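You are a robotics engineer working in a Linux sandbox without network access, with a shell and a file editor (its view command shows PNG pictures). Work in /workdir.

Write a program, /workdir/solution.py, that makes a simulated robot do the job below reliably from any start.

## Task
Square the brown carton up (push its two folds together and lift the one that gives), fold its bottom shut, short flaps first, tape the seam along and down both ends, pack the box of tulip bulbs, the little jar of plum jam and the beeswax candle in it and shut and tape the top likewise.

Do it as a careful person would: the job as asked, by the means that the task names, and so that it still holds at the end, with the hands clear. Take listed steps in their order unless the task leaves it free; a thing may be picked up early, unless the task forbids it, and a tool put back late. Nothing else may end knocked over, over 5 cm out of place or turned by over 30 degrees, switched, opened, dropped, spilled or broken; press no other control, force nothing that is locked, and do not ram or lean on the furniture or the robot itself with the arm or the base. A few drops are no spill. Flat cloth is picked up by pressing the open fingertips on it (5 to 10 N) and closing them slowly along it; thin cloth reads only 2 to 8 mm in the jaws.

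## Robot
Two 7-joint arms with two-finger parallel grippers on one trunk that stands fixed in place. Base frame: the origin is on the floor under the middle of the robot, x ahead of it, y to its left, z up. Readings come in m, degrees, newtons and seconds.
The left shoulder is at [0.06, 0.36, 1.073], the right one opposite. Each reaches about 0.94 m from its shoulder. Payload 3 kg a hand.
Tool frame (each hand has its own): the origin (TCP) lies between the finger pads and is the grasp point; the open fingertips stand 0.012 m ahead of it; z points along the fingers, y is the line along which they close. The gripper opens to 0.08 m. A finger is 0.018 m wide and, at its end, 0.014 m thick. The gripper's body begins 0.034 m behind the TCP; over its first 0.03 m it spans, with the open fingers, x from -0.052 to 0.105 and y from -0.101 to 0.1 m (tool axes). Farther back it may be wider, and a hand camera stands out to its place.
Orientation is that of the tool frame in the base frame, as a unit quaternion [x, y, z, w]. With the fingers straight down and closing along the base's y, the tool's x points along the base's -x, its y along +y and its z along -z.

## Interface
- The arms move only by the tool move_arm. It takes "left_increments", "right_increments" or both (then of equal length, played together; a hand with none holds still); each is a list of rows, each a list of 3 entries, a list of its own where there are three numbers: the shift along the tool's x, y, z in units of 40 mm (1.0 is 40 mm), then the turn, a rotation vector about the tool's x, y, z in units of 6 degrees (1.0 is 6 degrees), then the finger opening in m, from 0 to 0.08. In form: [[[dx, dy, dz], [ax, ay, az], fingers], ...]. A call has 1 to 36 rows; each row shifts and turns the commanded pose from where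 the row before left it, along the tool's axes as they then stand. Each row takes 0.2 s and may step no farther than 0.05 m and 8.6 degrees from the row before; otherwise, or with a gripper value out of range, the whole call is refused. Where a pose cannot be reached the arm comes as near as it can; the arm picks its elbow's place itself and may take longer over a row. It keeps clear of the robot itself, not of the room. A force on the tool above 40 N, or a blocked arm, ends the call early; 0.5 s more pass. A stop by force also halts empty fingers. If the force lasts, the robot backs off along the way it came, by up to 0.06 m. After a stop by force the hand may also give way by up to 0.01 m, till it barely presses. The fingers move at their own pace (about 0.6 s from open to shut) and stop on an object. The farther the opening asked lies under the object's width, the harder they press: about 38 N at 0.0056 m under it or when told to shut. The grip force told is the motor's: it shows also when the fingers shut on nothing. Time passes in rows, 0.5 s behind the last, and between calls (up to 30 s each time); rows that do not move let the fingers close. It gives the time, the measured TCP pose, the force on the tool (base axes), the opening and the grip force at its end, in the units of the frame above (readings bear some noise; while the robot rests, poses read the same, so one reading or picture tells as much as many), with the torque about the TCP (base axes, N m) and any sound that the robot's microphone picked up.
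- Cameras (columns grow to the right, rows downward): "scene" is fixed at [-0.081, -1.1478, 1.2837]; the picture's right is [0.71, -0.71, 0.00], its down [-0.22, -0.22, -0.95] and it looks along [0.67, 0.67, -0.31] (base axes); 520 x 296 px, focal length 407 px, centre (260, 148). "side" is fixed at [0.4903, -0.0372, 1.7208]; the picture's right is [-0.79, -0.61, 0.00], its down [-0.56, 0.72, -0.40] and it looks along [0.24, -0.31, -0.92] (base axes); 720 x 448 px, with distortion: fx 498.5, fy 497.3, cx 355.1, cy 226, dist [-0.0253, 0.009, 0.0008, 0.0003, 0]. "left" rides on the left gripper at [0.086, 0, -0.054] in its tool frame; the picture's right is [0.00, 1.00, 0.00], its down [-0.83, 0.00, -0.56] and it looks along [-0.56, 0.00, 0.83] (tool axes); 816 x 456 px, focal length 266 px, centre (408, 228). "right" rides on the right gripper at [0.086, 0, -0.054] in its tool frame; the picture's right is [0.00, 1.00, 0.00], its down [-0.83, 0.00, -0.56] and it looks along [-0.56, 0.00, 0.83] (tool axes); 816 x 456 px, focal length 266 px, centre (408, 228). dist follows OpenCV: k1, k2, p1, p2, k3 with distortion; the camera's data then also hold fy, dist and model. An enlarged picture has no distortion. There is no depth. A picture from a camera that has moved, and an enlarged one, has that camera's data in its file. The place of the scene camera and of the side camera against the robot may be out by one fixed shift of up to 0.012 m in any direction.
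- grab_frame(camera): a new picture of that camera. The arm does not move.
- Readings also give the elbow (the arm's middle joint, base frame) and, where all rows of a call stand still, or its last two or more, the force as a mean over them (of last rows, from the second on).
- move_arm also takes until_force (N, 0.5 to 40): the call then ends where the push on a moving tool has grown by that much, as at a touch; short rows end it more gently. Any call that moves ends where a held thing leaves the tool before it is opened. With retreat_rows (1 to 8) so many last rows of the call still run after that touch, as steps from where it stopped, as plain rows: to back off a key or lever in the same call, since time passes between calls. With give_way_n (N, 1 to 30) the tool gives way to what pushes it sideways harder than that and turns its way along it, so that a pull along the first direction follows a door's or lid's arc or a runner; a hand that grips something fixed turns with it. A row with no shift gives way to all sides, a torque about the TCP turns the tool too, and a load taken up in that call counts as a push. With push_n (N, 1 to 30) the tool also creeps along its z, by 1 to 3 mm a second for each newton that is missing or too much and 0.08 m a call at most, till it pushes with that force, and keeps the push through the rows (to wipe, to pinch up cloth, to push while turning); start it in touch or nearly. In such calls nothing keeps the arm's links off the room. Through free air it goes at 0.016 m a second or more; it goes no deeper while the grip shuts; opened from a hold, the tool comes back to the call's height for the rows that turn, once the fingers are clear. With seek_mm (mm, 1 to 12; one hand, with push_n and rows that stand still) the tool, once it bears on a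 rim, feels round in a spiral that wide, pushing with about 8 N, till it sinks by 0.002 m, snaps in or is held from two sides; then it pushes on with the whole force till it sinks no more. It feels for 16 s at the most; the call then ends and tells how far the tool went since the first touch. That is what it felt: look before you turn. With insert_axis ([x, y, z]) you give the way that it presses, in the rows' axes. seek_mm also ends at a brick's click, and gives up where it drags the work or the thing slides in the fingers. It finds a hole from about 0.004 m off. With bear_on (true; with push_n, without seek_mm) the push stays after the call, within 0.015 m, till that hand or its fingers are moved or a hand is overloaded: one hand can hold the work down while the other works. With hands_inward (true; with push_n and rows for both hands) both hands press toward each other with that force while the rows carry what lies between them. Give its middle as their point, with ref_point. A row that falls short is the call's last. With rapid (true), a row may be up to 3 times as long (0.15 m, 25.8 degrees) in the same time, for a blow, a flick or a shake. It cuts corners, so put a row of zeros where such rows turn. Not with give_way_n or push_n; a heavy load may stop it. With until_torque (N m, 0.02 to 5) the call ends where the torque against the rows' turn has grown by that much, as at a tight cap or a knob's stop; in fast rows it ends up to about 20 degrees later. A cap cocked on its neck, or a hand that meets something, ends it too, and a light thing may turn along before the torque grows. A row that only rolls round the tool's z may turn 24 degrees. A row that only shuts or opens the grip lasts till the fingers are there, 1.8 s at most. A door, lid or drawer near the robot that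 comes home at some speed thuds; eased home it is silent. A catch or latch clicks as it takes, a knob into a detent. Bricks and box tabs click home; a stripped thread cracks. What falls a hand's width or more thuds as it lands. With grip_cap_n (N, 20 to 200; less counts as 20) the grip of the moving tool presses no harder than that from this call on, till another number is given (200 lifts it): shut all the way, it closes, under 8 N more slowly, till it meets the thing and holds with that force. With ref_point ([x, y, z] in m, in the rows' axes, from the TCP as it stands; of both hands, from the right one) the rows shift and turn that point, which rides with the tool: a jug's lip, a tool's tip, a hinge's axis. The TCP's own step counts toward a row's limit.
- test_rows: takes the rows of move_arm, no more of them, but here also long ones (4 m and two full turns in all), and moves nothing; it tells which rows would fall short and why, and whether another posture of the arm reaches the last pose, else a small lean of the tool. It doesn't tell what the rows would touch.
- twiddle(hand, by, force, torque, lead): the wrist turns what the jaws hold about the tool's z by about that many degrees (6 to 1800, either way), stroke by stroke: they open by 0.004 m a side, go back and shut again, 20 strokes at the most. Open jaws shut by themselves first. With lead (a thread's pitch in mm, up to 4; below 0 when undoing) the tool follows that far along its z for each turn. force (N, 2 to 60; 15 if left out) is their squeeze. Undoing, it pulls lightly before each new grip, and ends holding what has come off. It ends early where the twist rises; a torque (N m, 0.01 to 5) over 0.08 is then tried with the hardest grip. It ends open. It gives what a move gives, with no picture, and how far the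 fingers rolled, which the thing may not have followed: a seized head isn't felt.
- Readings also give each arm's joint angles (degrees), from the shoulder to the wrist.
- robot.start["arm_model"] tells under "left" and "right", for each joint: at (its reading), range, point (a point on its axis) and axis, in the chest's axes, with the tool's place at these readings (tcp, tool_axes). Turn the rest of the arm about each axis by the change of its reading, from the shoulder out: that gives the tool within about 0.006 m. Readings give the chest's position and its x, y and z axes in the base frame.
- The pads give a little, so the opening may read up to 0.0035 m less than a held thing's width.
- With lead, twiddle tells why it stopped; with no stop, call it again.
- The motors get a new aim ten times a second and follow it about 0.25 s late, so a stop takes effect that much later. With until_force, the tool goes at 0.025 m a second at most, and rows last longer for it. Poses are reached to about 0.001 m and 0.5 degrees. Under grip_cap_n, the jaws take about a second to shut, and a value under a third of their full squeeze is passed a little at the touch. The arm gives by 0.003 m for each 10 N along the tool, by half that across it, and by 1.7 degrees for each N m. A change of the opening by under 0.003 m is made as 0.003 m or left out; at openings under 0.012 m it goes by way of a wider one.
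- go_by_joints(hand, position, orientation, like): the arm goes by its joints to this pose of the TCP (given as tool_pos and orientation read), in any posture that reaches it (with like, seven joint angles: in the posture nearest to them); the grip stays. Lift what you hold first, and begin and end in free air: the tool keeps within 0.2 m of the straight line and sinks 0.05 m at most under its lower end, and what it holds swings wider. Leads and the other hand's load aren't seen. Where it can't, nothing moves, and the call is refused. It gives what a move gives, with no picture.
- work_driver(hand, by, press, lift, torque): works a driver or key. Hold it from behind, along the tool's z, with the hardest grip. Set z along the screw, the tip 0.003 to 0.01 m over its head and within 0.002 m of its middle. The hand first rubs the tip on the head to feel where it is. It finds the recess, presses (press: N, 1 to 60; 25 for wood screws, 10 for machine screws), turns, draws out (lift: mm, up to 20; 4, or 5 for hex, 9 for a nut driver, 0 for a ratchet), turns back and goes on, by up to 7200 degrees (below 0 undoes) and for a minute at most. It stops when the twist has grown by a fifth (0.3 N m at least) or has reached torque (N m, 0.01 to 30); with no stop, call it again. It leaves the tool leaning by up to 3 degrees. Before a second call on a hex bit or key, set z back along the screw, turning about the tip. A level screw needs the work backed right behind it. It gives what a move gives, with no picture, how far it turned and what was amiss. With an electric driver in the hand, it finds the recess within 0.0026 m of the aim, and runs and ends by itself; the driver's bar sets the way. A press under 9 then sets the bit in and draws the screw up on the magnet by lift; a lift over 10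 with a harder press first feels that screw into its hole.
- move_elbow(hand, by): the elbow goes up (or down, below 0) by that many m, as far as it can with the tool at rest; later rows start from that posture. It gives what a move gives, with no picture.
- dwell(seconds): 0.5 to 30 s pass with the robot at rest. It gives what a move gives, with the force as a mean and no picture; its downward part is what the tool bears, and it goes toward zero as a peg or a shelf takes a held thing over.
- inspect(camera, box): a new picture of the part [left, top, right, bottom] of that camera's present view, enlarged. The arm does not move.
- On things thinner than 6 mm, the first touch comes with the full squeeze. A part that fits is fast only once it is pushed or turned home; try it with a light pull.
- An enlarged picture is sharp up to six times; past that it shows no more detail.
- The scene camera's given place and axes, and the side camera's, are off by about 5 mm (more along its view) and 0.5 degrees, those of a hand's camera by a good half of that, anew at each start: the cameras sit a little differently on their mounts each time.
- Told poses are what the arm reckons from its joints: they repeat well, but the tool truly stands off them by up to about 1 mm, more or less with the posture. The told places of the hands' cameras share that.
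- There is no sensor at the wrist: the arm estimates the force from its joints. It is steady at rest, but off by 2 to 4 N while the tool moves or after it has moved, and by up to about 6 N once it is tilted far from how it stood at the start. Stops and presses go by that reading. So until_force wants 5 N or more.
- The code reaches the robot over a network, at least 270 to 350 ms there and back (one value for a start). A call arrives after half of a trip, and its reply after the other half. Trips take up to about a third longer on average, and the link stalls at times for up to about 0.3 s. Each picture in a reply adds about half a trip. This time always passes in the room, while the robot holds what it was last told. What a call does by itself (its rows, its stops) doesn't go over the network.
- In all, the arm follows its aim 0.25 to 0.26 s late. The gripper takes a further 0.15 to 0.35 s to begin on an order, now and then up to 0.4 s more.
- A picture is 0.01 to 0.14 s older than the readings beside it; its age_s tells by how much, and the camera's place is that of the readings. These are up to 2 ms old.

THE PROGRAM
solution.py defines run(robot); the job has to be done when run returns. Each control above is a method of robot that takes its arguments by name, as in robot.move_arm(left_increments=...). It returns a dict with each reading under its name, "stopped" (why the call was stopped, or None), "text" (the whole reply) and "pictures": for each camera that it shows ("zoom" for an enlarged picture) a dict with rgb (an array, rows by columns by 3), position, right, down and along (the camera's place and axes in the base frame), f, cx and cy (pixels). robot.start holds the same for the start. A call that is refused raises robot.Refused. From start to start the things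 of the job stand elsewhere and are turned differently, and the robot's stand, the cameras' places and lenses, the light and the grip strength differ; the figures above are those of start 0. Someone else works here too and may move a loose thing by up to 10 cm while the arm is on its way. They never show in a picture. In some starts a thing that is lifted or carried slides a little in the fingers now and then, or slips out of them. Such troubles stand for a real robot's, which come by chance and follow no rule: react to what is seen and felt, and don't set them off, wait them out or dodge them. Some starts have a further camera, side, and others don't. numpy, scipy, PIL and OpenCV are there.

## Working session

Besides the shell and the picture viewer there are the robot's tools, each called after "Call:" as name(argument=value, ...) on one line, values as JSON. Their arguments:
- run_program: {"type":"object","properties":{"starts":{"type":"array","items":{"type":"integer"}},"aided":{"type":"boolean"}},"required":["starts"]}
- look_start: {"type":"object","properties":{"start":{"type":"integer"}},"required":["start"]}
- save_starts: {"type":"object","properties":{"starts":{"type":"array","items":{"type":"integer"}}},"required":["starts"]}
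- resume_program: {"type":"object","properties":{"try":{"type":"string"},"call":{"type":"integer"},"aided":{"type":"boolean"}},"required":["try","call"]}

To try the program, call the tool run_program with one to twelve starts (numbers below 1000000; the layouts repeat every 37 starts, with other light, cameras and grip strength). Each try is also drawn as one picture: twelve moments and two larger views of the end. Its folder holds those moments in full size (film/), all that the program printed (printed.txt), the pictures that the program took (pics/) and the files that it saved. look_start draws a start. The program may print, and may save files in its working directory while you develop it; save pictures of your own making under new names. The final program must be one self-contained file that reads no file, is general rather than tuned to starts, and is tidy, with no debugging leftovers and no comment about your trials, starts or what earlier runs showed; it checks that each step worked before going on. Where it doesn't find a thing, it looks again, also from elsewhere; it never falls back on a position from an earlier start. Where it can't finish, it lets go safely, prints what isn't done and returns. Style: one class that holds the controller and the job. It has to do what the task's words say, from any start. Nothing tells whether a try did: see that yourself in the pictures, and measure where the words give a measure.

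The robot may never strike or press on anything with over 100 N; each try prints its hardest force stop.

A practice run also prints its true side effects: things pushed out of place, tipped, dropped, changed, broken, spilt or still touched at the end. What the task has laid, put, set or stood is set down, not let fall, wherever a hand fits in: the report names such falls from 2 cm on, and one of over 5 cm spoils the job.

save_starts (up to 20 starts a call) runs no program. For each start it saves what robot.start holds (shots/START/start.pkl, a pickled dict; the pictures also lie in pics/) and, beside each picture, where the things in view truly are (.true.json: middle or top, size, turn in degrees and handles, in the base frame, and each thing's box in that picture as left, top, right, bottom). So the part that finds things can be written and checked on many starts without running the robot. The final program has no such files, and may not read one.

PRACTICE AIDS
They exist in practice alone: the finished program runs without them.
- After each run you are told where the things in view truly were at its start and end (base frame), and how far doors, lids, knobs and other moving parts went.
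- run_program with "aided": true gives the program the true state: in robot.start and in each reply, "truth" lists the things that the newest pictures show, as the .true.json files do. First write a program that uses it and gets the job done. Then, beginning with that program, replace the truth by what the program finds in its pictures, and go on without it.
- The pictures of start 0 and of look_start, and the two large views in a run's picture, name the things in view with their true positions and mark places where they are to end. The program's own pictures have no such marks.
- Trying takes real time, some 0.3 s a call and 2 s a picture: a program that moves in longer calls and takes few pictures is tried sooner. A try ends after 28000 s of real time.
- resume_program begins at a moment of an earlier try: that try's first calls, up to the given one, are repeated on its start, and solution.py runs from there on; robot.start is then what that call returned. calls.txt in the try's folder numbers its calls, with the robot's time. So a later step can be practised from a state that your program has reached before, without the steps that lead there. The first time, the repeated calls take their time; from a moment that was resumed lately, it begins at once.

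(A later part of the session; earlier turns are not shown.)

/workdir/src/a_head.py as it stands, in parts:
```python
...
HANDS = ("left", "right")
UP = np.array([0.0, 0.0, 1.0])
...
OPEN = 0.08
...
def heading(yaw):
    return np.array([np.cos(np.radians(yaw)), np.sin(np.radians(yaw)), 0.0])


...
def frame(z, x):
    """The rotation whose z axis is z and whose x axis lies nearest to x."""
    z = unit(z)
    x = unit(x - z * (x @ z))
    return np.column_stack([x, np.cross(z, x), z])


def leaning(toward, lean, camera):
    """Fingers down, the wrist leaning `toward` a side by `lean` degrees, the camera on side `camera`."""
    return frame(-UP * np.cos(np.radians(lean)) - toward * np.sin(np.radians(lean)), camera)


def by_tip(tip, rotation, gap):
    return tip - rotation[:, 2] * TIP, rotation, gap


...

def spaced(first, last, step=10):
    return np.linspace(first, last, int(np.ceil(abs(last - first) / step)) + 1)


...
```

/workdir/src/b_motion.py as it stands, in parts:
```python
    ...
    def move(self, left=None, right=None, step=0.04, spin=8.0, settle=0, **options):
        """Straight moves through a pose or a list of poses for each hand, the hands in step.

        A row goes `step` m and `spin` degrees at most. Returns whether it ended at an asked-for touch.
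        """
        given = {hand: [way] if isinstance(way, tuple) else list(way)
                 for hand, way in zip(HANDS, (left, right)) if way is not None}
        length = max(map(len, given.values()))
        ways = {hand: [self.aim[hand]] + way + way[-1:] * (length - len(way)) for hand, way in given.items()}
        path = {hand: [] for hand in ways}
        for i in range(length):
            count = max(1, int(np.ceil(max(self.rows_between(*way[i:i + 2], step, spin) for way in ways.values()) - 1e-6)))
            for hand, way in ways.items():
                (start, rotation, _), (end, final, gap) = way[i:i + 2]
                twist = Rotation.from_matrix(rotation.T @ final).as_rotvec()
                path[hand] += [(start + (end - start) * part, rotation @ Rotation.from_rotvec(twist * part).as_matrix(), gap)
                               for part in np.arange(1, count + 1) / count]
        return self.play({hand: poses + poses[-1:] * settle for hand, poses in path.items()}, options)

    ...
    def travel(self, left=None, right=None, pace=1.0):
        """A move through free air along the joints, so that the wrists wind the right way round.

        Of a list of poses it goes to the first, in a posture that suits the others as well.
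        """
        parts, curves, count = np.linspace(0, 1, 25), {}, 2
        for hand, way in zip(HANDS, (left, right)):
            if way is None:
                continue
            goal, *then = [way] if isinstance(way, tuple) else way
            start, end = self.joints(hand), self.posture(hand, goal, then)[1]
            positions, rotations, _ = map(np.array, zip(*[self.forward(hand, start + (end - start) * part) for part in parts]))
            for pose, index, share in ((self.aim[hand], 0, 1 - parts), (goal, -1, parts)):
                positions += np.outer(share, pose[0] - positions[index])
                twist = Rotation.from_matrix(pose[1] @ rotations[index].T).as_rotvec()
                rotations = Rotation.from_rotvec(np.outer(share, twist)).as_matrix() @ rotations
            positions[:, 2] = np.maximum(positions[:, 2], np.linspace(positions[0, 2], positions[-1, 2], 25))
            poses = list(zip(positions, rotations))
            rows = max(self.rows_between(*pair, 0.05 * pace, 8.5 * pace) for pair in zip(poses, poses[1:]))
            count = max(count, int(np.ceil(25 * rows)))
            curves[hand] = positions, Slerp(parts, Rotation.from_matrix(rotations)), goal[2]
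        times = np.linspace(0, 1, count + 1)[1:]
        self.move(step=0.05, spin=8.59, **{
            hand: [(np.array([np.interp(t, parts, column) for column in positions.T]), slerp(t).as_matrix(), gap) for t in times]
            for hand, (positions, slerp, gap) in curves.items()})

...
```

```bash
cd /workdir && cat src/c_vision.py src/d_job.py
```

```text
    # ---------------------------------------------------------------- looking

    def look(self, hand):
        return self.robot.grab_frame(camera=hand)["pictures"][hand]

    def survey(self):
        rotation = frame(-UP, heading(180))
        self.rise(0.3)
        self.travel((np.array([0.55, -0.03, TABLE + 0.33]), rotation, OPEN), (np.array([0.55, -0.52, TABLE + 0.33]), rotation, OPEN))
        self.find_all()
        self.travel(left=self.rest_pose("left"))

    # ---------------------------------------------------------------- loose things

    def clearance(self, points, skip):
        """The least distance of the points from all loose things but one."""
        return np.min([block_distance(points, *place, SHAPES[name]).min(-1)
                       for name, place in self.things.items() if name != skip], axis=0)

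    def grasp_pose(self, name, foot, yaw, pitch, depth, gap=OPEN):
        """The hand on an upright good, its camera toward `yaw` and raised by `pitch` degrees."""
        return by_tip(foot + UP * (SHAPES[name][3] - depth), leaning(-heading(yaw), pitch, heading(yaw)), gap)

    def ease(self, name, pose):
        """How hard the pose is for the right hand: strain of the arm and lack of room."""
        room = self.clearance(pose[0] + hand_underside(pose[2]) @ pose[1].T, name)
        return self.posture("right", pose, forearm=(0,))[0] + 500 * max(0.0, 0.012 - room)

    def best_grasp(self, name, pitch, depth):
        foot, yaw = self.things[name]
        yaws = (yaw, yaw + 180) if name == TULIPS else range(0, 360, 30)
        return min((self.grasp_pose(name, foot, option, pitch, depth) for option in yaws), key=lambda pose: self.ease(name, pose))

    def pick(self, name, pitch, depth):
        """Takes a good with the right hand and lifts it."""
        for _ in range(4):
            expected, pose = self.things[name][0], self.best_grasp(name, pitch, depth)
            self.travel(right=[shifted(pose, UP * 0.12), pose])
            self.find_thing(name)
            foot, yaw = self.things[name]
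            was = np.degrees(np.arctan2(pose[1][1, 0], pose[1][0, 0]))
            twist = wrap(yaw - was, 180) if name == TULIPS else 0
            if np.linalg.norm(foot - expected) > 0.02 or abs(twist) > 15:
                continue
            pose = self.grasp_pose(name, foot, was + twist, pitch, depth)
            self.move(right=[shifted(pose, UP * 0.05), pose], step=0.025)
            self.grip("right", 0.0, grip_cap_n=20)
            if self.grips(name):
                self.held = name
                self.move(right=shifted(self.aim["right"], UP * 0.085), step=0.02)
                return
            self.grip("right", OPEN)
            self.rise(0.18, ["right"])
        raise RuntimeError("could not take hold of the " + name)

    def grips(self, name):
        width = 0.024 if name == GUN else 2 * SHAPES[name][1]
        return -0.007 < self.gap("right") - width < 0.003

    def set_down(self, pose):
        """Lowers what the right hand holds till it stands, and lets it go."""
        name = self.held
        self.move(right=shifted(pose, UP * 0.02), step=0.025, settle=1)
        self.move(right=shifted(pose, -UP * 0.002), step=0.004, until_force=6)
        self.held = None
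        self.grip("right", min(OPEN, self.gap("right") + 0.014))

    def free_spot(self, name, pitch, depth):
        """A place for a good outside the work area and off the flat carton's way there."""
        half_a, half_n = SHAPES[name][:2]
        ring = [(x * half_a, y * half_n, 0) for x, y in itertools.product((-1, 0, 1), repeat=2)]
        options = []
        for yaw in (90, 135, 180, 225, 270):
            feet = np.array([(x, y, TABLE) for x in np.arange(0.54, 0.84, 0.01) for y in np.arange(WORK_EDGE - 0.22, WORK_EDGE, 0.01)])
            outline = feet[:, None] + ring @ turn(UP, yaw).T
            room = np.min([self.clearance(outline, name), WORK_EDGE + 0.02 - outline[..., 1].max(1), outline[..., 0].min(1) - 0.52]
                          + [block_distance(outline, self.middle + (FLAT_PLACE - self.middle) * part, self.yaw, (0.17, 0.119, 0, 0.01)).min(1)
                             for part in np.linspace(0, 1, 5)], axis=0)
            room = np.minimum(room, 0.035) - 0.04 * np.abs(feet[:, 0] - 0.68)
            for index in np.argsort(-room)[:12:4]:
                pose = self.grasp_pose(name, feet[index], yaw, pitch, depth, 2 * half_n + 0.014)
                options.append((self.ease(name, pose) - 100 * room[index], feet[index], yaw))
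        return min(options, key=lambda option: option[0])[1:]

    def make_room(self):
        """Stands the goods aside that are where the carton is to be made up."""
        for name in (TULIPS, CANDLE, JAR):
            if self.things[name][0][1] + SHAPES[name][1] < WORK_EDGE:
                continue
            self.pick(name, 8, 0.02)
            spot = self.free_spot(name, 8, 0.02)
            pose = self.grasp_pose(name, *spot, 8, 0.02, 0.0)
            self.travel(right=[shifted(pose, UP * 0.085), pose], pace=0.6)
            self.set_down(pose)
            self.things[name] = spot
            self.rise(0.17, ["right"])

    # ---------------------------------------------------------------- squaring up

    def lay_flat(self):
        """Slides the flat carton to its place under the fingertips: with one hand till both reach it."""
        for _ in range(6):
            away, twist = FLAT_PLACE - self.middle, wrap(FLAT_YAW - self.yaw)
            if np.linalg.norm(away) < 0.02 and abs(twist) < 4:
                return
            sides = {"right": 0} if np.linalg.norm(away) > 0.05 else {"left": -1, "right": 1}
            twist = np.clip(twist, -50, 50) if len(sides) == 2 else 0
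            along = self.yaw if heading(self.yaw)[1] < 0.3 else self.yaw + 180

            def press(side, part, height):
                a = heading(along + twist * part)
                tip = self.middle + away * part + a * 0.12 * side + UP * (0.0095 + height)
                return by_tip(tip, frame(-UP, a * side), 0.03) if side else by_tip(tip, leaning(heading(180), 8, heading(180)), OPEN)

            def slide(*points, **options):
                self.move(**{hand: [press(side, *point) for point in points] for hand, side in sides.items()}, **options)

            self.travel(**{hand: [press(side, 0, 0.12), press(side, 1, 0)] for hand, side in sides.items()})
            slide((0, 0.01), step=0.03, settle=1)
            slide((0, -0.005), step=0.004, settle=1)
            slide(*[(part, -0.005) for part in np.linspace(0, 1, 6)[1:]], step=0.01, spin=3, settle=1)
            slide((1, 0.03), (1, 0.22))
            self.middle, self.yaw = FLAT_PLACE, self.yaw + twist
            self.find_flat()
        raise RuntimeError("the flat carton would not slide to its place")

    def push_folds(self, extra):
        """Pushes the two folds together and lifts the one that gives; the left hand stays at its fold."""
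        a = heading(self.yaw)
        near = self.middle - a * (LONG_WALL + SHORT_WALL) / 2
        hinge = near + a * LONG_WALL

        def finger(fold, inward, lean):
            rotation = leaning(-inward, lean, -inward)
            tilt = np.radians(lean)
            return by_tip(fold - inward * 0.009 * np.cos(tilt) + UP * 0.009 * abs(np.sin(tilt)), rotation, 0.0)

        def hands(angle, squeeze):
            swing = np.radians(angle)
            far = hinge + SHORT_WALL * (a * np.cos(swing) + UP * np.sin(swing)) - UP * 0.003
            return (finger(near + a * squeeze + UP * 0.0015, a, np.interp(angle, [35, 75], [6, 30])),
                    finger(far - a * squeeze, -a, -8))

        left, right = hands(2, -0.018)
        self.travel(left=[shifted(left, UP * 0.1), hands(85, 0)[0]], right=[shifted(right, UP * 0.1), hands(85, 0)[1]])
        self.move(shifted(left, UP * 0.015), shifted(right, UP * 0.015), step=0.03, settle=1)
        self.move(*zip((left, right), hands(2, 0.008)), step=0.004, settle=1)
        self.move(*zip(*[hands(angle, squeeze + extra) for angle, squeeze in ((4.5, 0.011), (7, 0.014), (10, 0.015), (15, 0.013))]),
                  step=0.003, settle=1)
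        self.move(*zip(*[hands(angle, np.interp(angle, [20, 30, 45], [0.010, 0.005, 0.0025])) for angle in spaced(20, 85, 5)]),
                  step=0.01, spin=3, settle=1)
        self.move(right=[hands(angle, 0.002 - 0.0005 * (85 - angle))[1] for angle in spaced(80, 40)], step=0.015)

    def corner_pose(self, angle, press):
        """The right fingertips astride the raised fold of the opened carton."""
        a, n = axes(self.yaw)
        gap, swing = 0.024, np.radians(angle)
        rotation = leaning(a, 90 - np.interp(angle, [60, 90, 120, 170], [35, 48, 62, 85]), -n)
        fold = self.middle + a * (LONG_WALL - SHORT_WALL) / 2 + UP * 0.0035 + SHORT_WALL * (a * np.cos(swing) + UP * np.sin(swing))
        inward = -a * np.cos(swing / 2) - UP * np.sin(swing / 2)
        depth = gap / 2 / np.tan(swing / 2) - 0.0035 / np.sin(swing / 2)
        return by_tip(fold + inward * (depth + press), rotation, gap)

    def open_tube(self):
        for extra in (0.0, 0.003, 0.005):
            self.push_folds(extra)
            self.rise(0.2, ["right"])
            self.travel(right=[shifted(self.corner_pose(60, -0.10), UP * 0.04)] + [self.corner_pose(x, 0) for x in (45, 90, 135)])
            self.wall = 42
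            self.find_tube(["right"])
            if self.wall > 30:
                return
            self.leave_fold()
            self.find_flat()
            self.lay_flat()
        raise RuntimeError("the flat carton did not open")

    def leave_fold(self):
        a = heading(self.yaw)
        self.move(left=[shifted(self.aim["left"], UP * 0.01 - a * 0.03), shifted(self.aim["left"], UP * 0.27 - a * 0.05)])

    def bend_square(self):
        """Bends the walls well past square, so that they spring back to square."""
        self.move(right=self.corner_pose(self.wall, -0.025), step=0.03)
        self.move(right=self.corner_pose(self.wall, 0.010), step=0.005)
        self.move(right=[self.corner_pose(angle, 0.009) for angle in spaced(self.wall + 3, 85, 5)], step=0.01, spin=3)
        self.leave_fold()
        self.move(right=[self.corner_pose(angle, 0.006) for angle in spaced(90, 125, 5)], step=0.01, spin=3, settle=2)
        angle = 125
        while angle < 140 and np.linalg.norm(self.force("right")) < 17:
            angle += 4
            self.move(right=self.corner_pose(angle, 0.006), step=0.005, settle=2)
        self.move(right=[self.corner_pose(x, 0.003 - 0.0006 * max(0, 110 - x)) for x in spaced(angle, 70)], step=0.015, spin=3)
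        self.move(right=shifted(self.corner_pose(75, -0.11), UP * 0.05))
        self.wall = 86
        self.find_tube(HANDS)
        if abs(self.wall - 90) > 15:
            raise RuntimeError("the carton does not stay square")

    # ---------------------------------------------------------------- moving the carton

    @staticmethod
    def clamp_pose(point, inward, toward, tilt, gap):
        """Fingertips flat on a wall at `point`, the fingers tilted `toward` a direction along it."""
        tilt = np.radians(tilt)
        rotation = frame(inward * np.cos(tilt) + toward * np.sin(tilt), -toward)
        return by_tip(point - inward * 0.009 * abs(np.sin(tilt)), rotation, gap)

    def carry(self, clamp, lift, squeeze):
        """Takes the carton between both hands along clamp(side, part, squeeze), part from 0 to 1."""
        def hands(part, press, height=0.0):
            return [shifted(clamp(side, part, press), UP * height) for side in (-1, 1)]

        parts = np.linspace(0, 1, 19)
        self.travel(*zip(hands(0, -0.05, 0.14), *[hands(part, 0, lift(part)) for part in parts[::3]]))
        self.move(*zip(hands(0, -0.04), hands(0, -0.012)), step=0.03, settle=1)
        self.move(*hands(0, squeeze), step=0.004, settle=2)
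        self.check_clamp()
        self.move(*hands(0, squeeze, lift(0)), step=0.01)
        self.move(*zip(*[hands(part, squeeze, lift(part)) for part in parts[1:]]), step=0.02, spin=5, settle=1)
        self.check_clamp()
        self.move(*hands(1, squeeze, -0.001), step=0.004, settle=1)
        self.move(*hands(1, -0.03), step=0.01)
        self.move(*hands(1, -0.06, 0.2))

    def check_clamp(self):
        between = unit(self.pose("left")[0] - self.pose("right")[0])
        if (self.force("left") - self.force("right")) @ between / 2 < 3:
            raise RuntimeError("the carton is not between the hands")

    def stand_bottom_up(self):
        """Tips the squared tube onto its top flaps."""
        swing = np.radians(self.wall)
        start = self.middle + heading(self.yaw) * SHORT_WALL / 2 * (np.cos(swing) - 1) + UP * (0.003 + SHORT_WALL / 2 * np.sin(swing))
        end, yaw = WORK_PLACE + UP * 0.118, self.yaw

        def clamp(side, part, squeeze):
            a = heading(yaw + (STAND_YAW - yaw) * part)
            tipped = turn(a, -90 * part)
            point = start + (end - start) * part + tipped @ (UP + a / np.tan(swing)) * 0.02
            return self.clamp_pose(point + side * a * (HALF_A + CARD / 2 - squeeze), -side * a, tipped @ turn(a, 40) @ -UP, 10, 0.035)

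        self.carry(clamp, lambda part: np.interp(part, [0, 1 / 3, 2 / 3, 1], [0.03, 0.06, 0.05, 0.02]), 0.004)
        self.stands(STAND_YAW, RIM_BOTTOM_UP)

    def turn_over(self):
        """Turns the carton end over end onto its taped bottom."""
        start, end, yaw = self.middle + UP * 0.108, WORK_PLACE + UP * 0.063, self.yaw

        def clamp(side, part, squeeze):
            n = heading(yaw + (TAPE_YAW - yaw) * part + 90)
            point = start + (end - start) * part - side * n * (HALF_N + CARD / 2 - squeeze)
            return self.clamp_pose(point, side * n, turn(n, 180 * part) @ UP, np.interp(part, [0, 1 / 3, 2 / 3, 1], [-14, -6, 6, 14]), 0.05)

        self.carry(clamp, lambda part: np.interp(part, np.arange(7) / 6, [0.022, 0.075, 0.087, 0.085, 0.082, 0.07, 0.022]), 0.005)
        self.stands(TAPE_YAW, RIM_UPRIGHT)

    def stands(self, yaw, rim):
        """Looks at the carton that was just set down with its upper flaps standing."""
        self.middle, self.yaw, self.rim = WORK_PLACE, yaw, rim
        self.flaps = dict.fromkeys((0, 90, 180, 270), 0.0)
        self.view_carton()

    def view_carton(self):
        """Looks at the standing carton with both hands, from the two sides that they reach best."""
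        out = heading(self.yaw + (90 if self.yaw > -50 else 180))
        self.rise(self.rim + 0.11)
        self.travel(*[(self.middle + out * 0.13 * side + UP * (self.rim + 0.17), leaning(out * side, 0, out * side), OPEN) for side in (1, -1)])
        self.find_carton(HANDS)

    def swing_round(self):
        """Slides the open carton to the taping place by a standing long flap."""
        for _ in range(3):
            away, twist = WORK_PLACE - self.middle, TAPE_YAW - self.yaw
            if np.linalg.norm(away) < 0.015 and abs(twist) < 5:
                return

            def pinch(part, gap, height=0.0):
                a, n = axes(self.yaw + twist * part)
                return self.middle + away * part - n * HALF_N + UP * (self.rim + 0.051 + height), frame(-UP, -a), gap

            self.travel(self.rest_pose("left"), [pinch(0, 0.04, 0.07), pinch(1, 0.04)])
            self.move(right=pinch(0, 0.04), step=0.02)
            self.grip("right", 0.0, grip_cap_n=20)
            self.move(right=[pinch(part, 0.0, 0.001) for part in np.linspace(0, 1, 7)[1:]], step=0.015, spin=5)
            self.grip("right", 0.04)
            self.middle, self.yaw = WORK_PLACE, TAPE_YAW
            self.view_carton()
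        raise RuntimeError("the carton would not slide to the taping place")

    # ---------------------------------------------------------------- flaps

    def flap_frame(self, flap, angle):
        """The middle of the flap's hinge, the direction to its free edge and its outer face's normal."""
        out, fold = heading(self.yaw + flap), np.radians(angle)
        reach, height = (HALF_N, self.rim) if flap % 180 else (HALF_A, self.rim - SHORT_DROP)
        return self.middle + out * reach + UP * height, UP * np.cos(fold) - out * np.sin(fold), out * np.cos(fold) + UP * np.sin(fold)

    def on_flap(self, flap, angle, side, rotation, radius, clear=0.0):
        """Where a fingertip touches the flap's outer (side 1) or inner (side -1) face."""
        hinge, along, face = self.flap_frame(flap, angle)
        x, y, z = rotation.T
        face, point = face * side, hinge + along * radius
        if z @ face > 0:                # the flap's edge bears on the finger's flank
            face, point = unit(face - z * (z @ face)), hinge + along * FLAP + z * (FLAP - radius)
        return point + face * (CARD / 2 + clear + 0.009 * abs(face @ x) + 0.007 * abs(face @ y))

    def both_fingers(self, flap, angle, side, lean, clear=0.0, radius=0.056, gap=0.04):
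        """Both fingertips side by side on a flap, the camera outward."""
        out = heading(self.yaw + flap)
        rotation = leaning(out, lean, out)
        return by_tip(self.on_flap(flap, angle, side, rotation, radius, clear), rotation, gap)

    def sweep(self, flaps, pose, first, last):
        """Moves two opposite flaps at once, so that the pushes cancel. pose(flap, angle, clear)."""
        def hands(angle, clear=0.0, height=0.0):
            return [shifted(pose(flap, angle, clear), UP * height) for flap in flaps]

        angles = spaced(first, last)
        self.rise(self.rim + 0.13)
        self.travel(*zip(hands(first, 0.016, 0.08), *[hands(angle) for angle in angles[::3]]))
        self.move(*hands(first, 0.016), step=0.025)
        self.move(*zip(*map(hands, angles)), step=0.012, settle=2)
        back = spaced(last, 0.45 * last)
        self.move(*zip(*map(hands, back), hands(back[-1], 0.01, 0.03)), step=0.015)

    def fold_bottom_shorts(self):
        """Folds the short flaps in deep, the hands passing between the standing long flaps."""
        def pose(flap, angle, clear):
            out = heading(self.yaw + flap)
            rotation = leaning(out, 15, -heading(self.yaw + 90))
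            tip = self.on_flap(flap, angle, 1, rotation, np.interp(angle, [45, 90, 135], [0.05, 0.042, 0.045]), clear)
            return by_tip(tip + rotation[:, 1] * np.sign(rotation[:, 1] @ out) * (OPEN / 2 + 0.007), rotation, OPEN)

        self.sweep((180, 0), pose, 0, 135)
        self.flaps.update({0: 70, 180: 70})
        self.view_carton()

    def spread_top(self):
        """Bends the top flaps outward, so that a hand can reach down into the carton."""
        self.sweep((90, 270), lambda flap, angle, clear: self.both_fingers(flap, angle, -1, 8, clear), 0, -115)
        self.sweep((180, 0), lambda flap, angle, clear: self.both_fingers(flap, angle, -1, 8 if flap else -5, clear), 0, -115)
        self.flaps = dict.fromkeys(self.flaps, -60.0)
        self.view_carton()

    def fold_top_shorts(self):
        def pose(flap, angle, clear):
            lean = np.interp(angle, [-60, 60], [10, 28] if flap else [-5, 18])
            return self.both_fingers(flap, angle, 1, lean, clear, np.interp(angle, [0, 45, 90], [0.057, 0.055, 0.04]))

        self.sweep((180, 0), pose, min(self.flaps[0], self.flaps[180]), 106)
        self.flaps.update({0: 50, 180: 50})
        self.view_carton()

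    def fold_longs(self):
        """The left hand holds the short flaps down for the first long flap, then folds the second and holds both."""
        a, n = axes(self.yaw)

        def on_shorts(height):
            tip = self.middle + n * 0.047 + UP * (self.rim - SHORT_DROP + CARD / 2 + height)
            return by_tip(tip, leaning(n, 5, n), OPEN)

        def first(angle, clear=0.0):
            if self.flaps[270] < -15:
                pose = self.both_fingers(270, angle, 1, np.interp(angle, [-50, 30], [10, 28]), clear,
                                         np.interp(angle, [0, 45, 90], [0.057, 0.055, 0.04]), 0.02)
            else:                       # pressed on its edge, a standing flap folds without tipping the carton
                hinge, along, face = self.flap_frame(270, angle)
                rotation = leaning(-n, 28, -n)
                tip = hinge + along * np.interp(angle, [0, 45, 60, 90], [0.069, 0.067, 0.06, 0.04])
                pose = by_tip(tip + face * np.interp(angle, [45, 90], [0.0015, 0.004]) - rotation[:, 2] * clear, rotation, 0.02)
            return shifted(pose, a * np.interp(angle, [30, 80], [0.03, 0.07]) - UP * np.interp(angle, [80, 90], [0, 0.005]))

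        def second(angle, clear=0.0):
            rotation = leaning(-a, 12, -a)
            tip = self.on_flap(90, angle, 1, rotation, np.interp(angle, [0, 60, 90], [0.057, 0.054, HALF_N - 0.027]), clear)
            return by_tip(tip - n * 0.027 - a * 0.065 - UP * np.interp(angle, [80, 90], [0, 0.005]), rotation, 0.04)

        start = min(self.flaps[270], 10)
        self.travel([on_shorts(0.11), on_shorts(0)], [shifted(first(start, 0.03), UP * 0.06), first(90)])
        self.move(on_shorts(0.05), first(start, 0.016), step=0.02)
        self.move(left=on_shorts(-0.003), step=0.006, settle=2)
        self.move(right=[first(angle) for angle in spaced(start, 90)], step=0.006, settle=2)
        self.check_shut("right")
        start = min(self.flaps[90], 10)
        self.move(left=[on_shorts(0.11), shifted(on_shorts(0.13), n * 0.06 - a * 0.06)], step=0.025)
        self.travel(left=[shifted(second(start, 0.012), UP * 0.06), second(90)])
        self.move(left=second(start, 0.012), step=0.02)
        self.move(left=[second(angle) for angle in spaced(start, 90)], step=0.008, settle=2)
        self.check_shut("left")
        self.move(right=shifted(self.aim["right"], UP * 0.08 - n * 0.06), step=0.02)
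        self.flaps = dict.fromkeys(self.flaps, 90.0)

    def check_shut(self, hand):
        """The hand must bear on a flap that lies level."""
        position, rotation = self.pose(hand)
        height = (position + rotation[:, 2] * TIP)[2] - 0.009 * abs(rotation[2, 0]) - TABLE - self.rim
        if self.force(hand)[2] < 4 or not -0.003 < height < 0.008:
            raise RuntimeError("a long flap did not fold flat")

    # ---------------------------------------------------------------- tape

    def gun_grasp(self, gap):
        foot, yaw = self.things[GUN]
        return foot + turn(UP, yaw) @ GUN_GRIP, frame(-UP, -heading(yaw)), gap

    def take_gun(self):
        for _ in range(4):
            expected, pose = self.things[GUN][0], self.gun_grasp(0.06)
            self.travel(right=[shifted(pose, UP * 0.16), pose])
            self.find_thing(GUN)
            if np.linalg.norm(self.things[GUN][0] - expected) > 0.02:
                continue
            pose = self.gun_grasp(0.06)
            self.move(right=[shifted(pose, UP * 0.06), pose], step=0.025)
            self.grip("right", 0.0, grip_cap_n=200)
            if self.grips(GUN):
                self.held = GUN
                self.rise(0.3, ["right"])
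                return
            self.grip("right", 0.06)
            self.rise(0.2, ["right"])
        raise RuntimeError("could not take hold of the tape gun")

    def put_gun_back(self):
        pose = self.gun_grasp(0.0)
        self.travel(right=[shifted(pose, UP * 0.22), pose], pace=0.75)
        self.set_down(pose)
        self.grip("right", 0.06)
        self.rise(0.22, ["right"])

    def gun_pose(self, along, height, lean):
        """The roller's axle at `along` on the seam and `height` over the top; the handle leans on by `lean`."""
        a, n = axes(self.yaw)
        rotation = frame(n, UP * np.cos(np.radians(lean)) - a * np.sin(np.radians(lean)))
        return self.middle - a * along + UP * (self.rim + CARD + height) - rotation @ ROLLER, rotation, 0.0

    def tape(self):
        """Tapes up the far end, along the seam and down the near end, while the left hand holds the carton."""
        a, n = axes(self.yaw)
        tail = -0.055

        def roll(*points, **options):
            self.move(right=[self.gun_pose(*point) for point in points], **options)

        def beside_seam(height):
            return by_tip(self.middle + n * 0.058 + UP * (self.rim + CARD + 0.005 + height), leaning(n, 32, n), OPEN)

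        self.travel(right=(self.middle - n * 0.17 + a * 0.05 + UP * (self.rim + 0.13), leaning(-n, 10, -n), OPEN))
        self.find_carton(HANDS)
        self.take_gun()
        self.travel(right=[self.gun_pose(-0.16, 0.05, -25), self.gun_pose(0, 0, 10), self.gun_pose(0.11, tail, 60)], pace=0.75)
        self.find_roller()
        roll((-0.135, tail, -25), step=0.02, settle=1)
        self.heard = ""
        roll((-0.111, tail, -25), step=0.004, settle=2)
        roll((-0.111, 0.0, -25), step=0.005)
        roll((-0.110, 0.008, -25), (-0.104, 0.013, -25), (-0.095, 0.012, -22), step=0.003)
        roll((-0.08, 0.008, -15), (-0.05, 0.007, -10), step=0.005, settle=2)
        if "rip" not in self.heard:
            raise RuntimeError("the tape did not stick")
        lifted = shifted(self.aim["left"], UP * 0.07 - a * 0.02)
        self.move(left=lifted, step=0.015)
        self.move(left=shifted(lifted, n * 0.15))
        self.travel(left=[shifted(beside_seam(0.06), n * 0.07), beside_seam(0)])
        self.move(left=beside_seam(0.01), step=0.02)
        self.move(left=beside_seam(-0.006), step=0.004, settle=1)
        roll((0.0, 0.008, 10), (0.05, 0.008, 25), (0.095, 0.008, 40), step=0.008, settle=1)
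        roll((0.102, 0.009, 45), (0.109, 0.006, 50), (0.112, 0.0, 55), (0.112, -0.01, 60), step=0.003)
        roll((0.111, tail, 60), step=0.005, settle=2)
        lean = 44
        while "snap" not in self.heard and lean > 30:
            lean -= 4
            roll((0.111, tail, lean), step=0.008, spin=2, settle=2)
        if "snap" not in self.heard:
            raise RuntimeError("the tape was not cut")
        roll((0.16, tail, lean), step=0.008)
        self.move(shifted(self.aim["left"], UP * 0.1 + n * 0.08), self.gun_pose(0.17, 0.08, lean), step=0.02)
        roll((0.05, 0.15, 10))
        self.put_gun_back()
        self.view_carton()

    # ---------------------------------------------------------------- packing

    def pack(self, name):
        along, across, bearing, roll, pitch, depth = PACKING[name]
        self.travel(left=self.rest_pose("left"))
        self.pick(name, pitch, depth)
        a, n = axes(self.yaw)
        foot = self.middle + a * along + n * across + UP * (FLOOR + SHAPES[name][1] * abs(np.sin(np.radians(roll))))
        position, rotation, _ = self.grasp_pose(name, np.zeros(3), self.yaw + bearing, pitch, depth)
        tilt = turn(heading(self.yaw + bearing), roll)
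        pose = foot + tilt @ position, tilt @ rotation, 0.0
        self.rise(0.21, ["right"])
        self.travel(right=[shifted(pose, UP * 0.16), pose], pace=0.6)
        self.set_down(pose)
        self.move(right=shifted(self.aim["right"], UP * 0.05), step=0.01)
        del self.things[name]
        self.view_carton()

    # ---------------------------------------------------------------- the job

    def steps(self):
        return [self.survey, self.make_room, self.lay_flat, self.open_tube, self.bend_square, self.stand_bottom_up,
                self.fold_bottom_shorts, self.swing_round, self.fold_longs, self.tape, self.turn_over, self.spread_top,
                lambda: self.pack(TULIPS), lambda: self.pack(JAR), lambda: self.pack(CANDLE),
                self.fold_top_shorts, self.fold_longs, self.tape]
```

```bash
cd /workdir && cat src/z_dev.py build.py lg truth.py mont.py
```

```text
# ======================= development harness =======================
import json, pickle, base64, traceback, time
class Proxy:
    def __init__(s, robot, dev): s.r = robot; s.d = dev; s.start = robot.start; s.Refused = robot.Refused
    def __getattr__(s, name):
        def call(**kw):
            r = getattr(s.r, name)(**kw); s.d.note(name, kw, r); return r
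        return call
TN = {TULIPS: "box of tulip bulbs", JAR: "little jar of plum jam", CANDLE: "beeswax candle", GUN: "teal tape gun"}
class Dev(CartonPacker):
    def __init__(s, robot):
        s.f = open("log.txt", "w"); s.pf = open("looks.jsonl", "w"); s.n = 0; s.T = {}; s.tag = ""; s.first = 0; s.t0 = time.time()
        s.seen(robot.start)
        if SAVED:
            s.__dict__.update(pickle.loads(base64.b64decode(SAVED))); s.robot = Proxy(robot, s)
            if "left_tool_pos" in robot.start: s.state = robot.start
        else: CartonPacker.__init__(s, Proxy(robot, s))
    def out(s, *a): print(*a, file=s.f, flush=True)
    def seen(s, r):
        tr = r.get("truth") or []
        s.now = {t["name"]: t for t in (tr["things"] if isinstance(tr, dict) else tr)}; s.T.update(s.now)
    def summary(s):
        T = s.now; o = ""
        if "brown carton" in T: t = T["brown carton"]; o += "(%s) y%s t%s " % (" ".join("%.0f" % (1000 * x) for x in t["centre"]), t["yaw"], t["tilt"])
        g = lambda n: "%.0f" % T["brown carton " + n]["now"] if "brown carton " + n in T else "?"
        o += "w" + (g("left wall") if g("left wall") != "?" else g("right wall"))
        e = "top" if s.rim == RIM_UPRIGHT else "bottom"
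        return o + " " + e[0] + "[" + " ".join(g("%s %s flap" % (k, e)) for k in ("left", "right", "front", "back")) + "]"
    def note(s, name, kw, r):
        s.n += 1; s.seen(r)
        who = [f.name for f in traceback.extract_stack()[:-2] if f.name not in ("call", "play", "move", "run", "work", "<lambda>", "<module>", "go")][-2:]
        f = lambda v, k, n: " ".join(("%." + str(n) + "f") % (x * k) for x in v)
        o = "#%d t%.0f %s" % (s.n, r.get("t", -1), ">".join(who))
        if name == "move_arm":
            for h in HANDS:
                if h + "_increments" in kw: o += " |%s p(%s) F(%s) g%.1f" % (h[0].upper(), f(r[h + "_tool_pos"], 1000, 0), f(r[h + "_wrist_force"], 1, 0), 1000 * r[h + "_finger_gap"])
            if r["stopped"]: o += " STOP " + str(r["stopped"])[11:90]
            ex = [l for l in r["text"].split("\n") if l and not l.startswith(("left_", "right_", "t:", "chest", "stopped in", "stops so far")) and "joints allow" not in l and "mean" not in l]
            if ex: o += " TXT " + " / ".join(ex)[:200]
            if s.now: o += " >> " + s.summary()
        elif "pictures" in r:
            h = kw.get("camera")
            print(json.dumps(dict(n=s.n, who=who, cam=h, truth=s.now, rim=s.rim, held=s.held, flaps=s.flaps, middle=None if s.middle is None else s.middle.tolist(), yaw=s.yaw, wall=getattr(s, "wall", None),
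                  things={k: [v[0].tolist(), float(v[1])] for k, v in s.things.items()}, tool=[r.get(h + "_tool_pos"), r.get(h + "_orientation"), r.get(h + "_finger_gap")],
                  position=np.array(next(iter(r["pictures"].values()))["position"]).tolist())), file=s.pf, flush=True)
        s.out(o)
    def go(s):
        steps = s.steps()
        for i in range(s.first, min(len(steps), LAST)):
            s.first = i
            keep = {k: v for k, v in s.__dict__.items() if k not in ("f", "pf", "robot", "t0", "now") and k not in SKIP}
            keep["state"] = {k: v for k, v in s.state.items() if k not in ("pictures", "truth", "arm_model")}
            open("stage%d.txt" % i, "w").write("%d %s" % (s.n, base64.b64encode(pickle.dumps(keep)).decode()))
            s.out("=== stage", i, steps[i].__name__, "call", s.n, "real %.0f" % (time.time() - s.t0))
            try: steps[i]()
            except (RuntimeError, s.robot.Refused) as e:
                s.out("FAILED", e, s.state["left_joint angles"], s.state["right_joint angles"]); s.robot.grab_frame(camera="scene"); return
        s.out("=== end", s.n)
SKIP = ()
class Aided(Dev):
    def true_thing(s, name):
        t = s.T[TN[name]]; return np.array([*t["centre"][:2], TABLE]), t["yaw"]
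    def true_flat(s):
        c = s.T["brown carton"]; s.yaw = c["yaw"]; s.middle = np.array([*c["centre"][:2], TABLE]) + 0.07 * heading(s.yaw)
    def find_all(s):
        for h in HANDS: s.look(h)
        s.things = {k: s.true_thing(k) for k in TN}; s.true_flat()
    def find_thing(s, name): s.look("right"); s.things[name] = s.true_thing(name)
    def find_flat(s): s.look("right"); s.true_flat()
    def find_tube(s, hands):
        for h in hands: s.look(h)
        s.true_flat(); s.wall = (s.now.get("brown carton left wall") or s.now["brown carton right wall"])["now"]
    def find_roller(s): s.look("right")
    def find_carton(s, hands):
        for h in hands: s.look(h)
        e = "top" if s.rim == RIM_UPRIGHT else "bottom"
        F = [s.T["brown carton %s %s flap" % (k, e)] for k in ("left", "right", "front", "back")]
        P = np.array([t["pivot"] for t in F]); s.middle = np.array([*P[:, :2].mean(0), TABLE]); d = P[3] - P[2]
        ax = np.array(F[2]["axis"]); s.yaw = s.yaw + wrap(np.degrees(np.arctan2(ax[1], ax[0])) - s.yaw, 180)
        for t, p in zip(F, P):
            d = p - s.middle; s.flaps[int(round((np.degrees(np.arctan2(d[1], d[0])) - s.yaw) / 90) % 4) * 90] = t["now"]
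        s.out("carton", s.middle.round(4), round(s.yaw, 1), s.flaps, P[:, 2] - TABLE)
def run(robot):
    (Aided if AIDED else Dev)(robot).go()
import sys,glob,argparse
p=argparse.ArgumentParser(); p.add_argument('--resume'); p.add_argument('--stage',type=int); p.add_argument('--last',type=int,default=99); p.add_argument('--see',action='store_true'); p.add_argument('--final',action='store_true')
a=p.parse_args()
src=''.join(open(f).read() for f in sorted(glob.glob('src/[a-y]_*.py')) if a.final or 'y_' not in f)
if not a.final:
    saved=''
    if a.resume:
        d=glob.glob('runs/%s_*'%a.resume)[0]; n,saved=open('%s/stage%d.txt'%(d,a.stage)).read().split(); print('resume',d.split('/')[1],'call',n)
    src+='\nSAVED=%r\nLAST=%d\nAIDED=%r\n'%(saved,a.last,not a.see)+open('src/z_dev.py').read()
open('solution.py','w').write(src); compile(src,'solution.py','exec')
#!/bin/bash
# lg [run-glob|-] [sed] [width]
cd /workdir; if [ -z "$1" ] || [ "$1" = "-" ]; then ds=$(ls -d runs/* | tail -1); else ds=$(ls -d runs/$1); fi; date +%H:%M
for d in $ds; do echo $d; sed -e "${2:-s/a/a/}" $d/log.txt | cut -c1-${3:-200}; done
import json,glob,numpy as np,pickle
def things(s):
    T={}
    for f in glob.glob(f'/workdir/shots/{s}/pics/*.true.json'):
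        for t in json.load(open(f))['things']: T[t['name']]=t
    return T
def flat(T):
    w=T.get('brown carton back wall')
    if 'brown carton' in T:
        c=T['brown carton']; y=np.radians(c['yaw']); return np.array(c['centre'][:2])+0.07*np.array([np.cos(y),np.sin(y)]),c['yaw']
    if w is None:
        w=T['brown carton left wall']; a=np.array(w['pivot'][:2])-w['centre'][:2]; a/=np.linalg.norm(a); return np.array(w['centre'][:2])+0.1*a,np.degrees(np.arctan2(a[1],a[0]))
    a=np.array(w['pivot'][:2])-w['centre'][:2]; a/=np.linalg.norm(a); return np.array(w['centre'][:2])-0.07*a,np.degrees(np.arctan2(a[1],a[0]))
if __name__=="__main__":
  for s in range(37):
    T=things(s); m,yaw=flat(T)
    g=lambda n:(' '.join('%4.0f'%(1000*x) for x in T[n]['centre'][:2])) if n in T else '   ?    ?'
    st=pickle.load(open(f'shots/{s}/start.pkl','rb'))
    print('%2d mid %4.0f %4.0f yaw %4.0f | tul %s %4.0f | can %s | jar %s | gun %s %s | %s L%s R%s'%(s,*(1000*m),yaw,g('box of tulip bulbs'),T['box of tulip bulbs']['yaw'],g('beeswax candle'),g('little jar of plum jam'),g('teal tape gun'),T.get('teal tape gun',{}).get('yaw',''),'s' if 'side' in st['pictures'] else '-',np.round(st['left_tool_pos'],2),np.round(st['right_tool_pos'],2)))
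import sys
from PIL import Image, ImageDraw
def mont(files, out, cols=2, w=720):
    ims=[]
    for f in files:
        im=Image.open(f).convert('RGB'); h=int(im.height*w/im.width); im=im.resize((w,h),Image.LANCZOS)
        ImageDraw.Draw(im).text((3,3),f.split('/')[-1],fill=(255,255,0)); ims.append(im)
    rows=[ims[i:i+cols] for i in range(0,len(ims),cols)]
    H=sum(max(i.height for i in r) for r in rows)
    M=Image.new('RGB',(w*cols,H)); y=0
    for r in rows:
        for j,i in enumerate(r): M.paste(i,(j*w,y))
        y+=max(i.height for i in r)
    M.save(out)
if __name__=='__main__':
    mont(sys.argv[4:],sys.argv[1],int(sys.argv[2]),int(sys.argv[3]))
```

```bash
cd /workdir && python3 - <<'E'
import re
p='src/b_motion.py'; s=open(p).read()
s=s.replace("""        given = {hand: [way] if isinstance(way, tuple) else list(way)
                 for hand, way in zip(HANDS, (left, right)) if way is not None}
""","""        given = by_hand(left, right)
""")
s=s.replace("""        for hand, way in zip(HANDS, (left, right)):
            if way is None:
                continue
            goal, *then = [way] if isinstance(way, tuple) else way
""","""        for hand, (goal, *then) in by_hand(left, right).items():
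""")
open(p,'w').write(s)
p='src/a_head.py'; s=open(p).read()
s=s.replace('''def spaced(first''','''def by_hand(left, right):
    """The list of poses of each hand that is given one pose or several."""
    return {hand: [way] if isinstance(way[0], np.ndarray) else list(way)
            for hand, way in zip(HANDS, (left, right)) if way is not None}


def spaced(first''')
open(p,'w').write(s)
p='src/d_job.py'; s=open(p).read()
s=s.replace("""            along = self.yaw if heading(self.yaw)[1] < 0.3 else self.yaw + 180

            def press(side, part, height):
                a = heading(along + twist * part)
                tip = self.middle + away * part + a * 0.12 * side + UP * (0.0095 + height)
                return by_tip(tip, frame(-UP, a * side), 0.03) if side else by_tip(tip, leaning(heading(180), 8, heading(180)), OPEN)
""","""            reach = 0.12 / max(1.0, 1.2 * abs(heading(-90 - twist / 2) @ heading(self.yaw + 90)))

            def press(side, part, height):
                out = heading(-90 + twist * (part - 0.5)) * side
                tip = self.middle + away * part + out * reach + UP * (0.0095 + height)
                return by_tip(tip, frame(-UP, out), 0.03) if side else by_tip(tip, leaning(heading(180), 8, heading(180)), OPEN)
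""")
open(p,'w').write(s)
p='build.py'; s=open(p).read()
s=s.replace("glob.glob('runs/%s_*'%a.resume)[0]","glob.glob('runs/%s*'%a.resume)[0]")
open(p,'w').write(s)
E
python3 build.py; ls runs | tail -5
```

```text
045_start0
046_start0
047_start0
048_start26
048_start3
```

Call:
run_program(starts=[3,26], aided=true)

```text
start 3: the program ran to its end; ended at 95 s after 42 calls; force stops 1, the hardest at 40 N; side effects: none; picture: runs/049_start3/film.png
truly, at the start (base frame, m): brown carton middle [0.711, -0.308, 0.772], turned -47.0 degrees; box of tulip bulbs middle [0.587, 0.0, 0.791], turned -97.0 degrees; brown carton inside top [0.681, -0.337, 0.843], turned -47.0 degrees; little jar of plum jam middle [0.675, -0.534, 0.804], turned -92.0 degrees; beeswax candle middle [0.702, -0.065, 0.797], turned -111.0 degrees; brown carton left bottom flap middle [0.632, -0.341, 0.778], turned to 0.0 degrees (shut 90.0, open 0.0); brown carton front bottom flap middle [0.65, -0.366, 0.772], turned to 0.0 degrees (shut 90.0, open 0.0); brown carton left top flap middle [0.749, -0.231, 0.778], turned to 0.0 degrees (shut 90.0, open 0.0); brown carton left wall middle [0.69, -0.286, 0.778], turned to 2.0 degrees (shut 90.0, open 0.0); brown carton front top flap middle [0.772, -0.25, 0.772], turned to 0.0 degrees (shut 90.0, open 0.0); brown carton back bottom flap middle [0.747, -0.467, 0.781], turned to 0.0 degrees (shut 90.0, open 0.0); teal tape gun middle [0.731, -0.666, 0.799], turned 6.0 degrees; brown carton back wall middle [0.807, -0.41, 0.781], turned to 178.0 degrees (shut 90.0, open 0.0); checked napkin middle [0.969, 0.066, 0.807], its own corners [[1.05, -0.029, 0.783], [0.895, 0.105, 0.775], [1.008, 0.147, 0.775], [1.03, 0.123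, 0.775]], 23% lying open
truly, at the end (base frame, m): brown carton middle [0.679, -0.119, 0.772], turned -91.0 degrees; box of tulip bulbs middle [0.58, -0.54, 0.791], turned 135.0 degrees; brown carton inside top [0.637, -0.119, 0.843], turned -91.0 degrees; little jar of plum jam middle [0.675, -0.534, 0.804], turned -92.0 degrees; beeswax candle middle [0.73, -0.561, 0.797], turned 114.0 degrees; brown carton right wall middle [0.677, -0.29, 0.774], turned to 2.0 degrees (shut 90.0, open 0.0); brown carton left wall middle [0.68, -0.089, 0.778], turned to 2.0 degrees (shut 90.0, open 0.0); brown carton back wall middle [0.678, -0.259, 0.781], turned to 178.0 degrees (shut 90.0, open 0.0); brown carton right top flap middle [0.757, -0.29, 0.774], turned to 0.0 degrees (shut 90.0, open 0.0); brown carton left top flap middle [0.76, -0.09, 0.778], turned to 0.3 degrees (shut 90.0, open 0.0); brown carton left bottom flap middle [0.6, -0.088, 0.778], turned to 0.0 degrees (shut 90.0, open 0.0); brown carton right bottom flap middle [0.597, -0.288, 0.774], turned to -0.1 degrees (shut 90.0, open 0.0); brown carton back top flap middle [0.761, -0.26, 0.781], turned to 0.0 degrees (shut 90.0, open 0.0); brown carton back bottom flap middle [0.594, -0.258, 0.78], turned to 0.5 degrees (shut 90.0, open 0.0); brown carton front top flap middle [0.763, -0.121, 0.772], turned to 0.1 degrees (shut 90.0, open 0.0); brown carton front bottom flap middle [0.596, -0.118, 0.772], turned to 0.2 degrees (shut 90.0, open 0.0)
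truly, parts that move: brown carton left bottom flap turns from 90 (shut) to 0 (open) degrees: 0 at the start, 0 to 0 on the way, 0 at the end; brown carton front bottom flap turns from 90 (shut) to 0 (open) degrees: 0 at the start, 0 to 0.2 on the way, 0.2 at the end; brown carton left top flap turns from 90 (shut) to 0 (open) degrees: 0 at the start, 0 to 0.4 on the way, 0.3 at the end; brown carton left wall turns from 90 (shut) to 0 (open) degrees: 2 at the start, 2 to 2 on the way, 2 at the end; brown carton front top flap turns from 90 (shut) to 0 (open) degrees: 0 at the start, 0 to 0.1 on the way, 0.1 at the end; brown carton back bottom flap turns from 90 (shut) to 0 (open) degrees: 0 at the start, 0 to 0.5 on the way, 0.5 at the end; brown carton back wall turns from 90 (shut) to 0 (open) degrees: 178 at the start, 178 to 178 on the way, 178 at the end; brown carton back top flap turns from 90 (shut) to 0 (open) degrees: 0 at the start, 0 to 0 on the way, 0 at the end

start 26: the program ran to its end; ended at 80 s after 37 calls; force stops 0; side effects: none; picture: runs/049_start26/film.png
truly, at the start (base frame, m): brown carton middle [0.64, -0.315, 0.772], turned -2.0 degrees; box of tulip bulbs middle [0.632, -0.01, 0.791], turned 91.0 degrees; brown carton inside top [0.638, -0.357, 0.843], turned -2.0 degrees; little jar of plum jam middle [0.68, -0.536, 0.804], turned -79.0 degrees; beeswax candle middle [0.73, -0.073, 0.797], turned -80.0 degrees; brown carton left bottom flap middle [0.606, -0.394, 0.778], turned to 0.0 degrees (shut 90.0, open 0.0); brown carton front bottom flap middle [0.636, -0.399, 0.772], turned to 0.0 degrees (shut 90.0, open 0.0); brown carton left wall middle [0.609, -0.314, 0.778], turned to 2.0 degrees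 (shut 90.0, open 0.0); brown carton left top flap middle [0.613, -0.234, 0.778], turned to 0.0 degrees (shut 90.0, open 0.0); brown carton front top flap middle [0.643, -0.232, 0.772], turned to 0.0 degrees (shut 90.0, open 0.0); brown carton back bottom flap middle [0.776, -0.405, 0.781], turned to 0.0 degrees (shut 90.0, open 0.0); brown carton back wall middle [0.779, -0.321, 0.781], turned to 178.0 degrees (shut 90.0, open 0.0); teal tape gun middle [0.744, -0.679, 0.799], turned 6.0 degrees
truly, at the end (base frame, m): brown carton middle [0.632, -0.137, 0.772], turned -50.0 degrees; box of tulip bulbs middle [0.791, -0.53, 0.791], turned 45.0 degrees; brown carton inside top [0.6, -0.164, 0.844], turned -50.0 degrees; little jar of plum jam middle [0.68, -0.536, 0.804], turned -79.0 degrees; beeswax candle middle [0.59, -0.53, 0.797], turned 160.0 degrees; brown carton left top flap middle [0.674, -0.063, 0.778], turned to 0.4 degrees (shut 90.0, open 0.0); brown carton front top flap middle [0.696, -0.084, 0.772], turned to 0.0 degrees (shut 90.0, open 0.0); brown carton back bottom flap middle [0.658, -0.298, 0.78], turned to 0.5 degrees (shut 90.0, open 0.0); brown carton left wall middle [0.613, -0.114, 0.778], turned to 2.0 degrees (shut 90.0, open 0.0); brown carton back top flap middle [0.786, -0.191, 0.78], turned to 0.5 degrees (shut 90.0, open 0.0); brown carton back wall middle [0.722, -0.245, 0.781], turned to 178.0 degrees (shut 90.0, open 0.0); brown carton front bottom flap middle [0.568, -0.191, 0.772], turned to 0.0 degrees (shut 90.0, open 0.0); brown carton left bottom flap middle [0.552, -0.166, 0.778], turned to 0.0 degrees (shut 90.0, open 0.0); checked napkin middle [0.969, 0.066, 0.807], its own corners [[1.05, -0.029, 0.783], [0.895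, 0.105, 0.775], [1.008, 0.147, 0.775], [1.03, 0.123, 0.775]], 23% lying open; linen tray middle [0.99, 0.065, 0.781], turned -90.0 degrees; carton leaflet middle [1.066, -0.28, 0.903], turned -90.0 degrees
truly, parts that move: brown carton left bottom flap turns from 90 (shut) to 0 (open) degrees: 0 at the start, 0 to 0 on the way, 0 at the end; brown carton front bottom flap turns from 90 (shut) to 0 (open) degrees: 0 at the start, 0 to 0 on the way, 0 at the end; brown carton left wall turns from 90 (shut) to 0 (open) degrees: 2 at the start, 2 to 2 on the way, 2 at the end; brown carton left top flap turns from 90 (shut) to 0 (open) degrees: 0 at the start, 0 to 0.5 on the way, 0.4 at the end; brown carton front top flap turns from 90 (shut) to 0 (open) degrees: 0 at the start, 0 to 0 on the way, 0 at the end; brown carton back bottom flap turns from 90 (shut) to 0 (open) degrees: 0 at the start, 0 to 0.6 on the way, 0.5 at the end; brown carton back wall turns from 90 (shut) to 0 (open) degrees: 178 at the start, 178 to 178 on the way, 178 at the end; brown carton back top flap turns from 90 (shut) to 0 (open) degrees: 0 at the start, 0 to 0.6 on the way, 0.5 at the end
```

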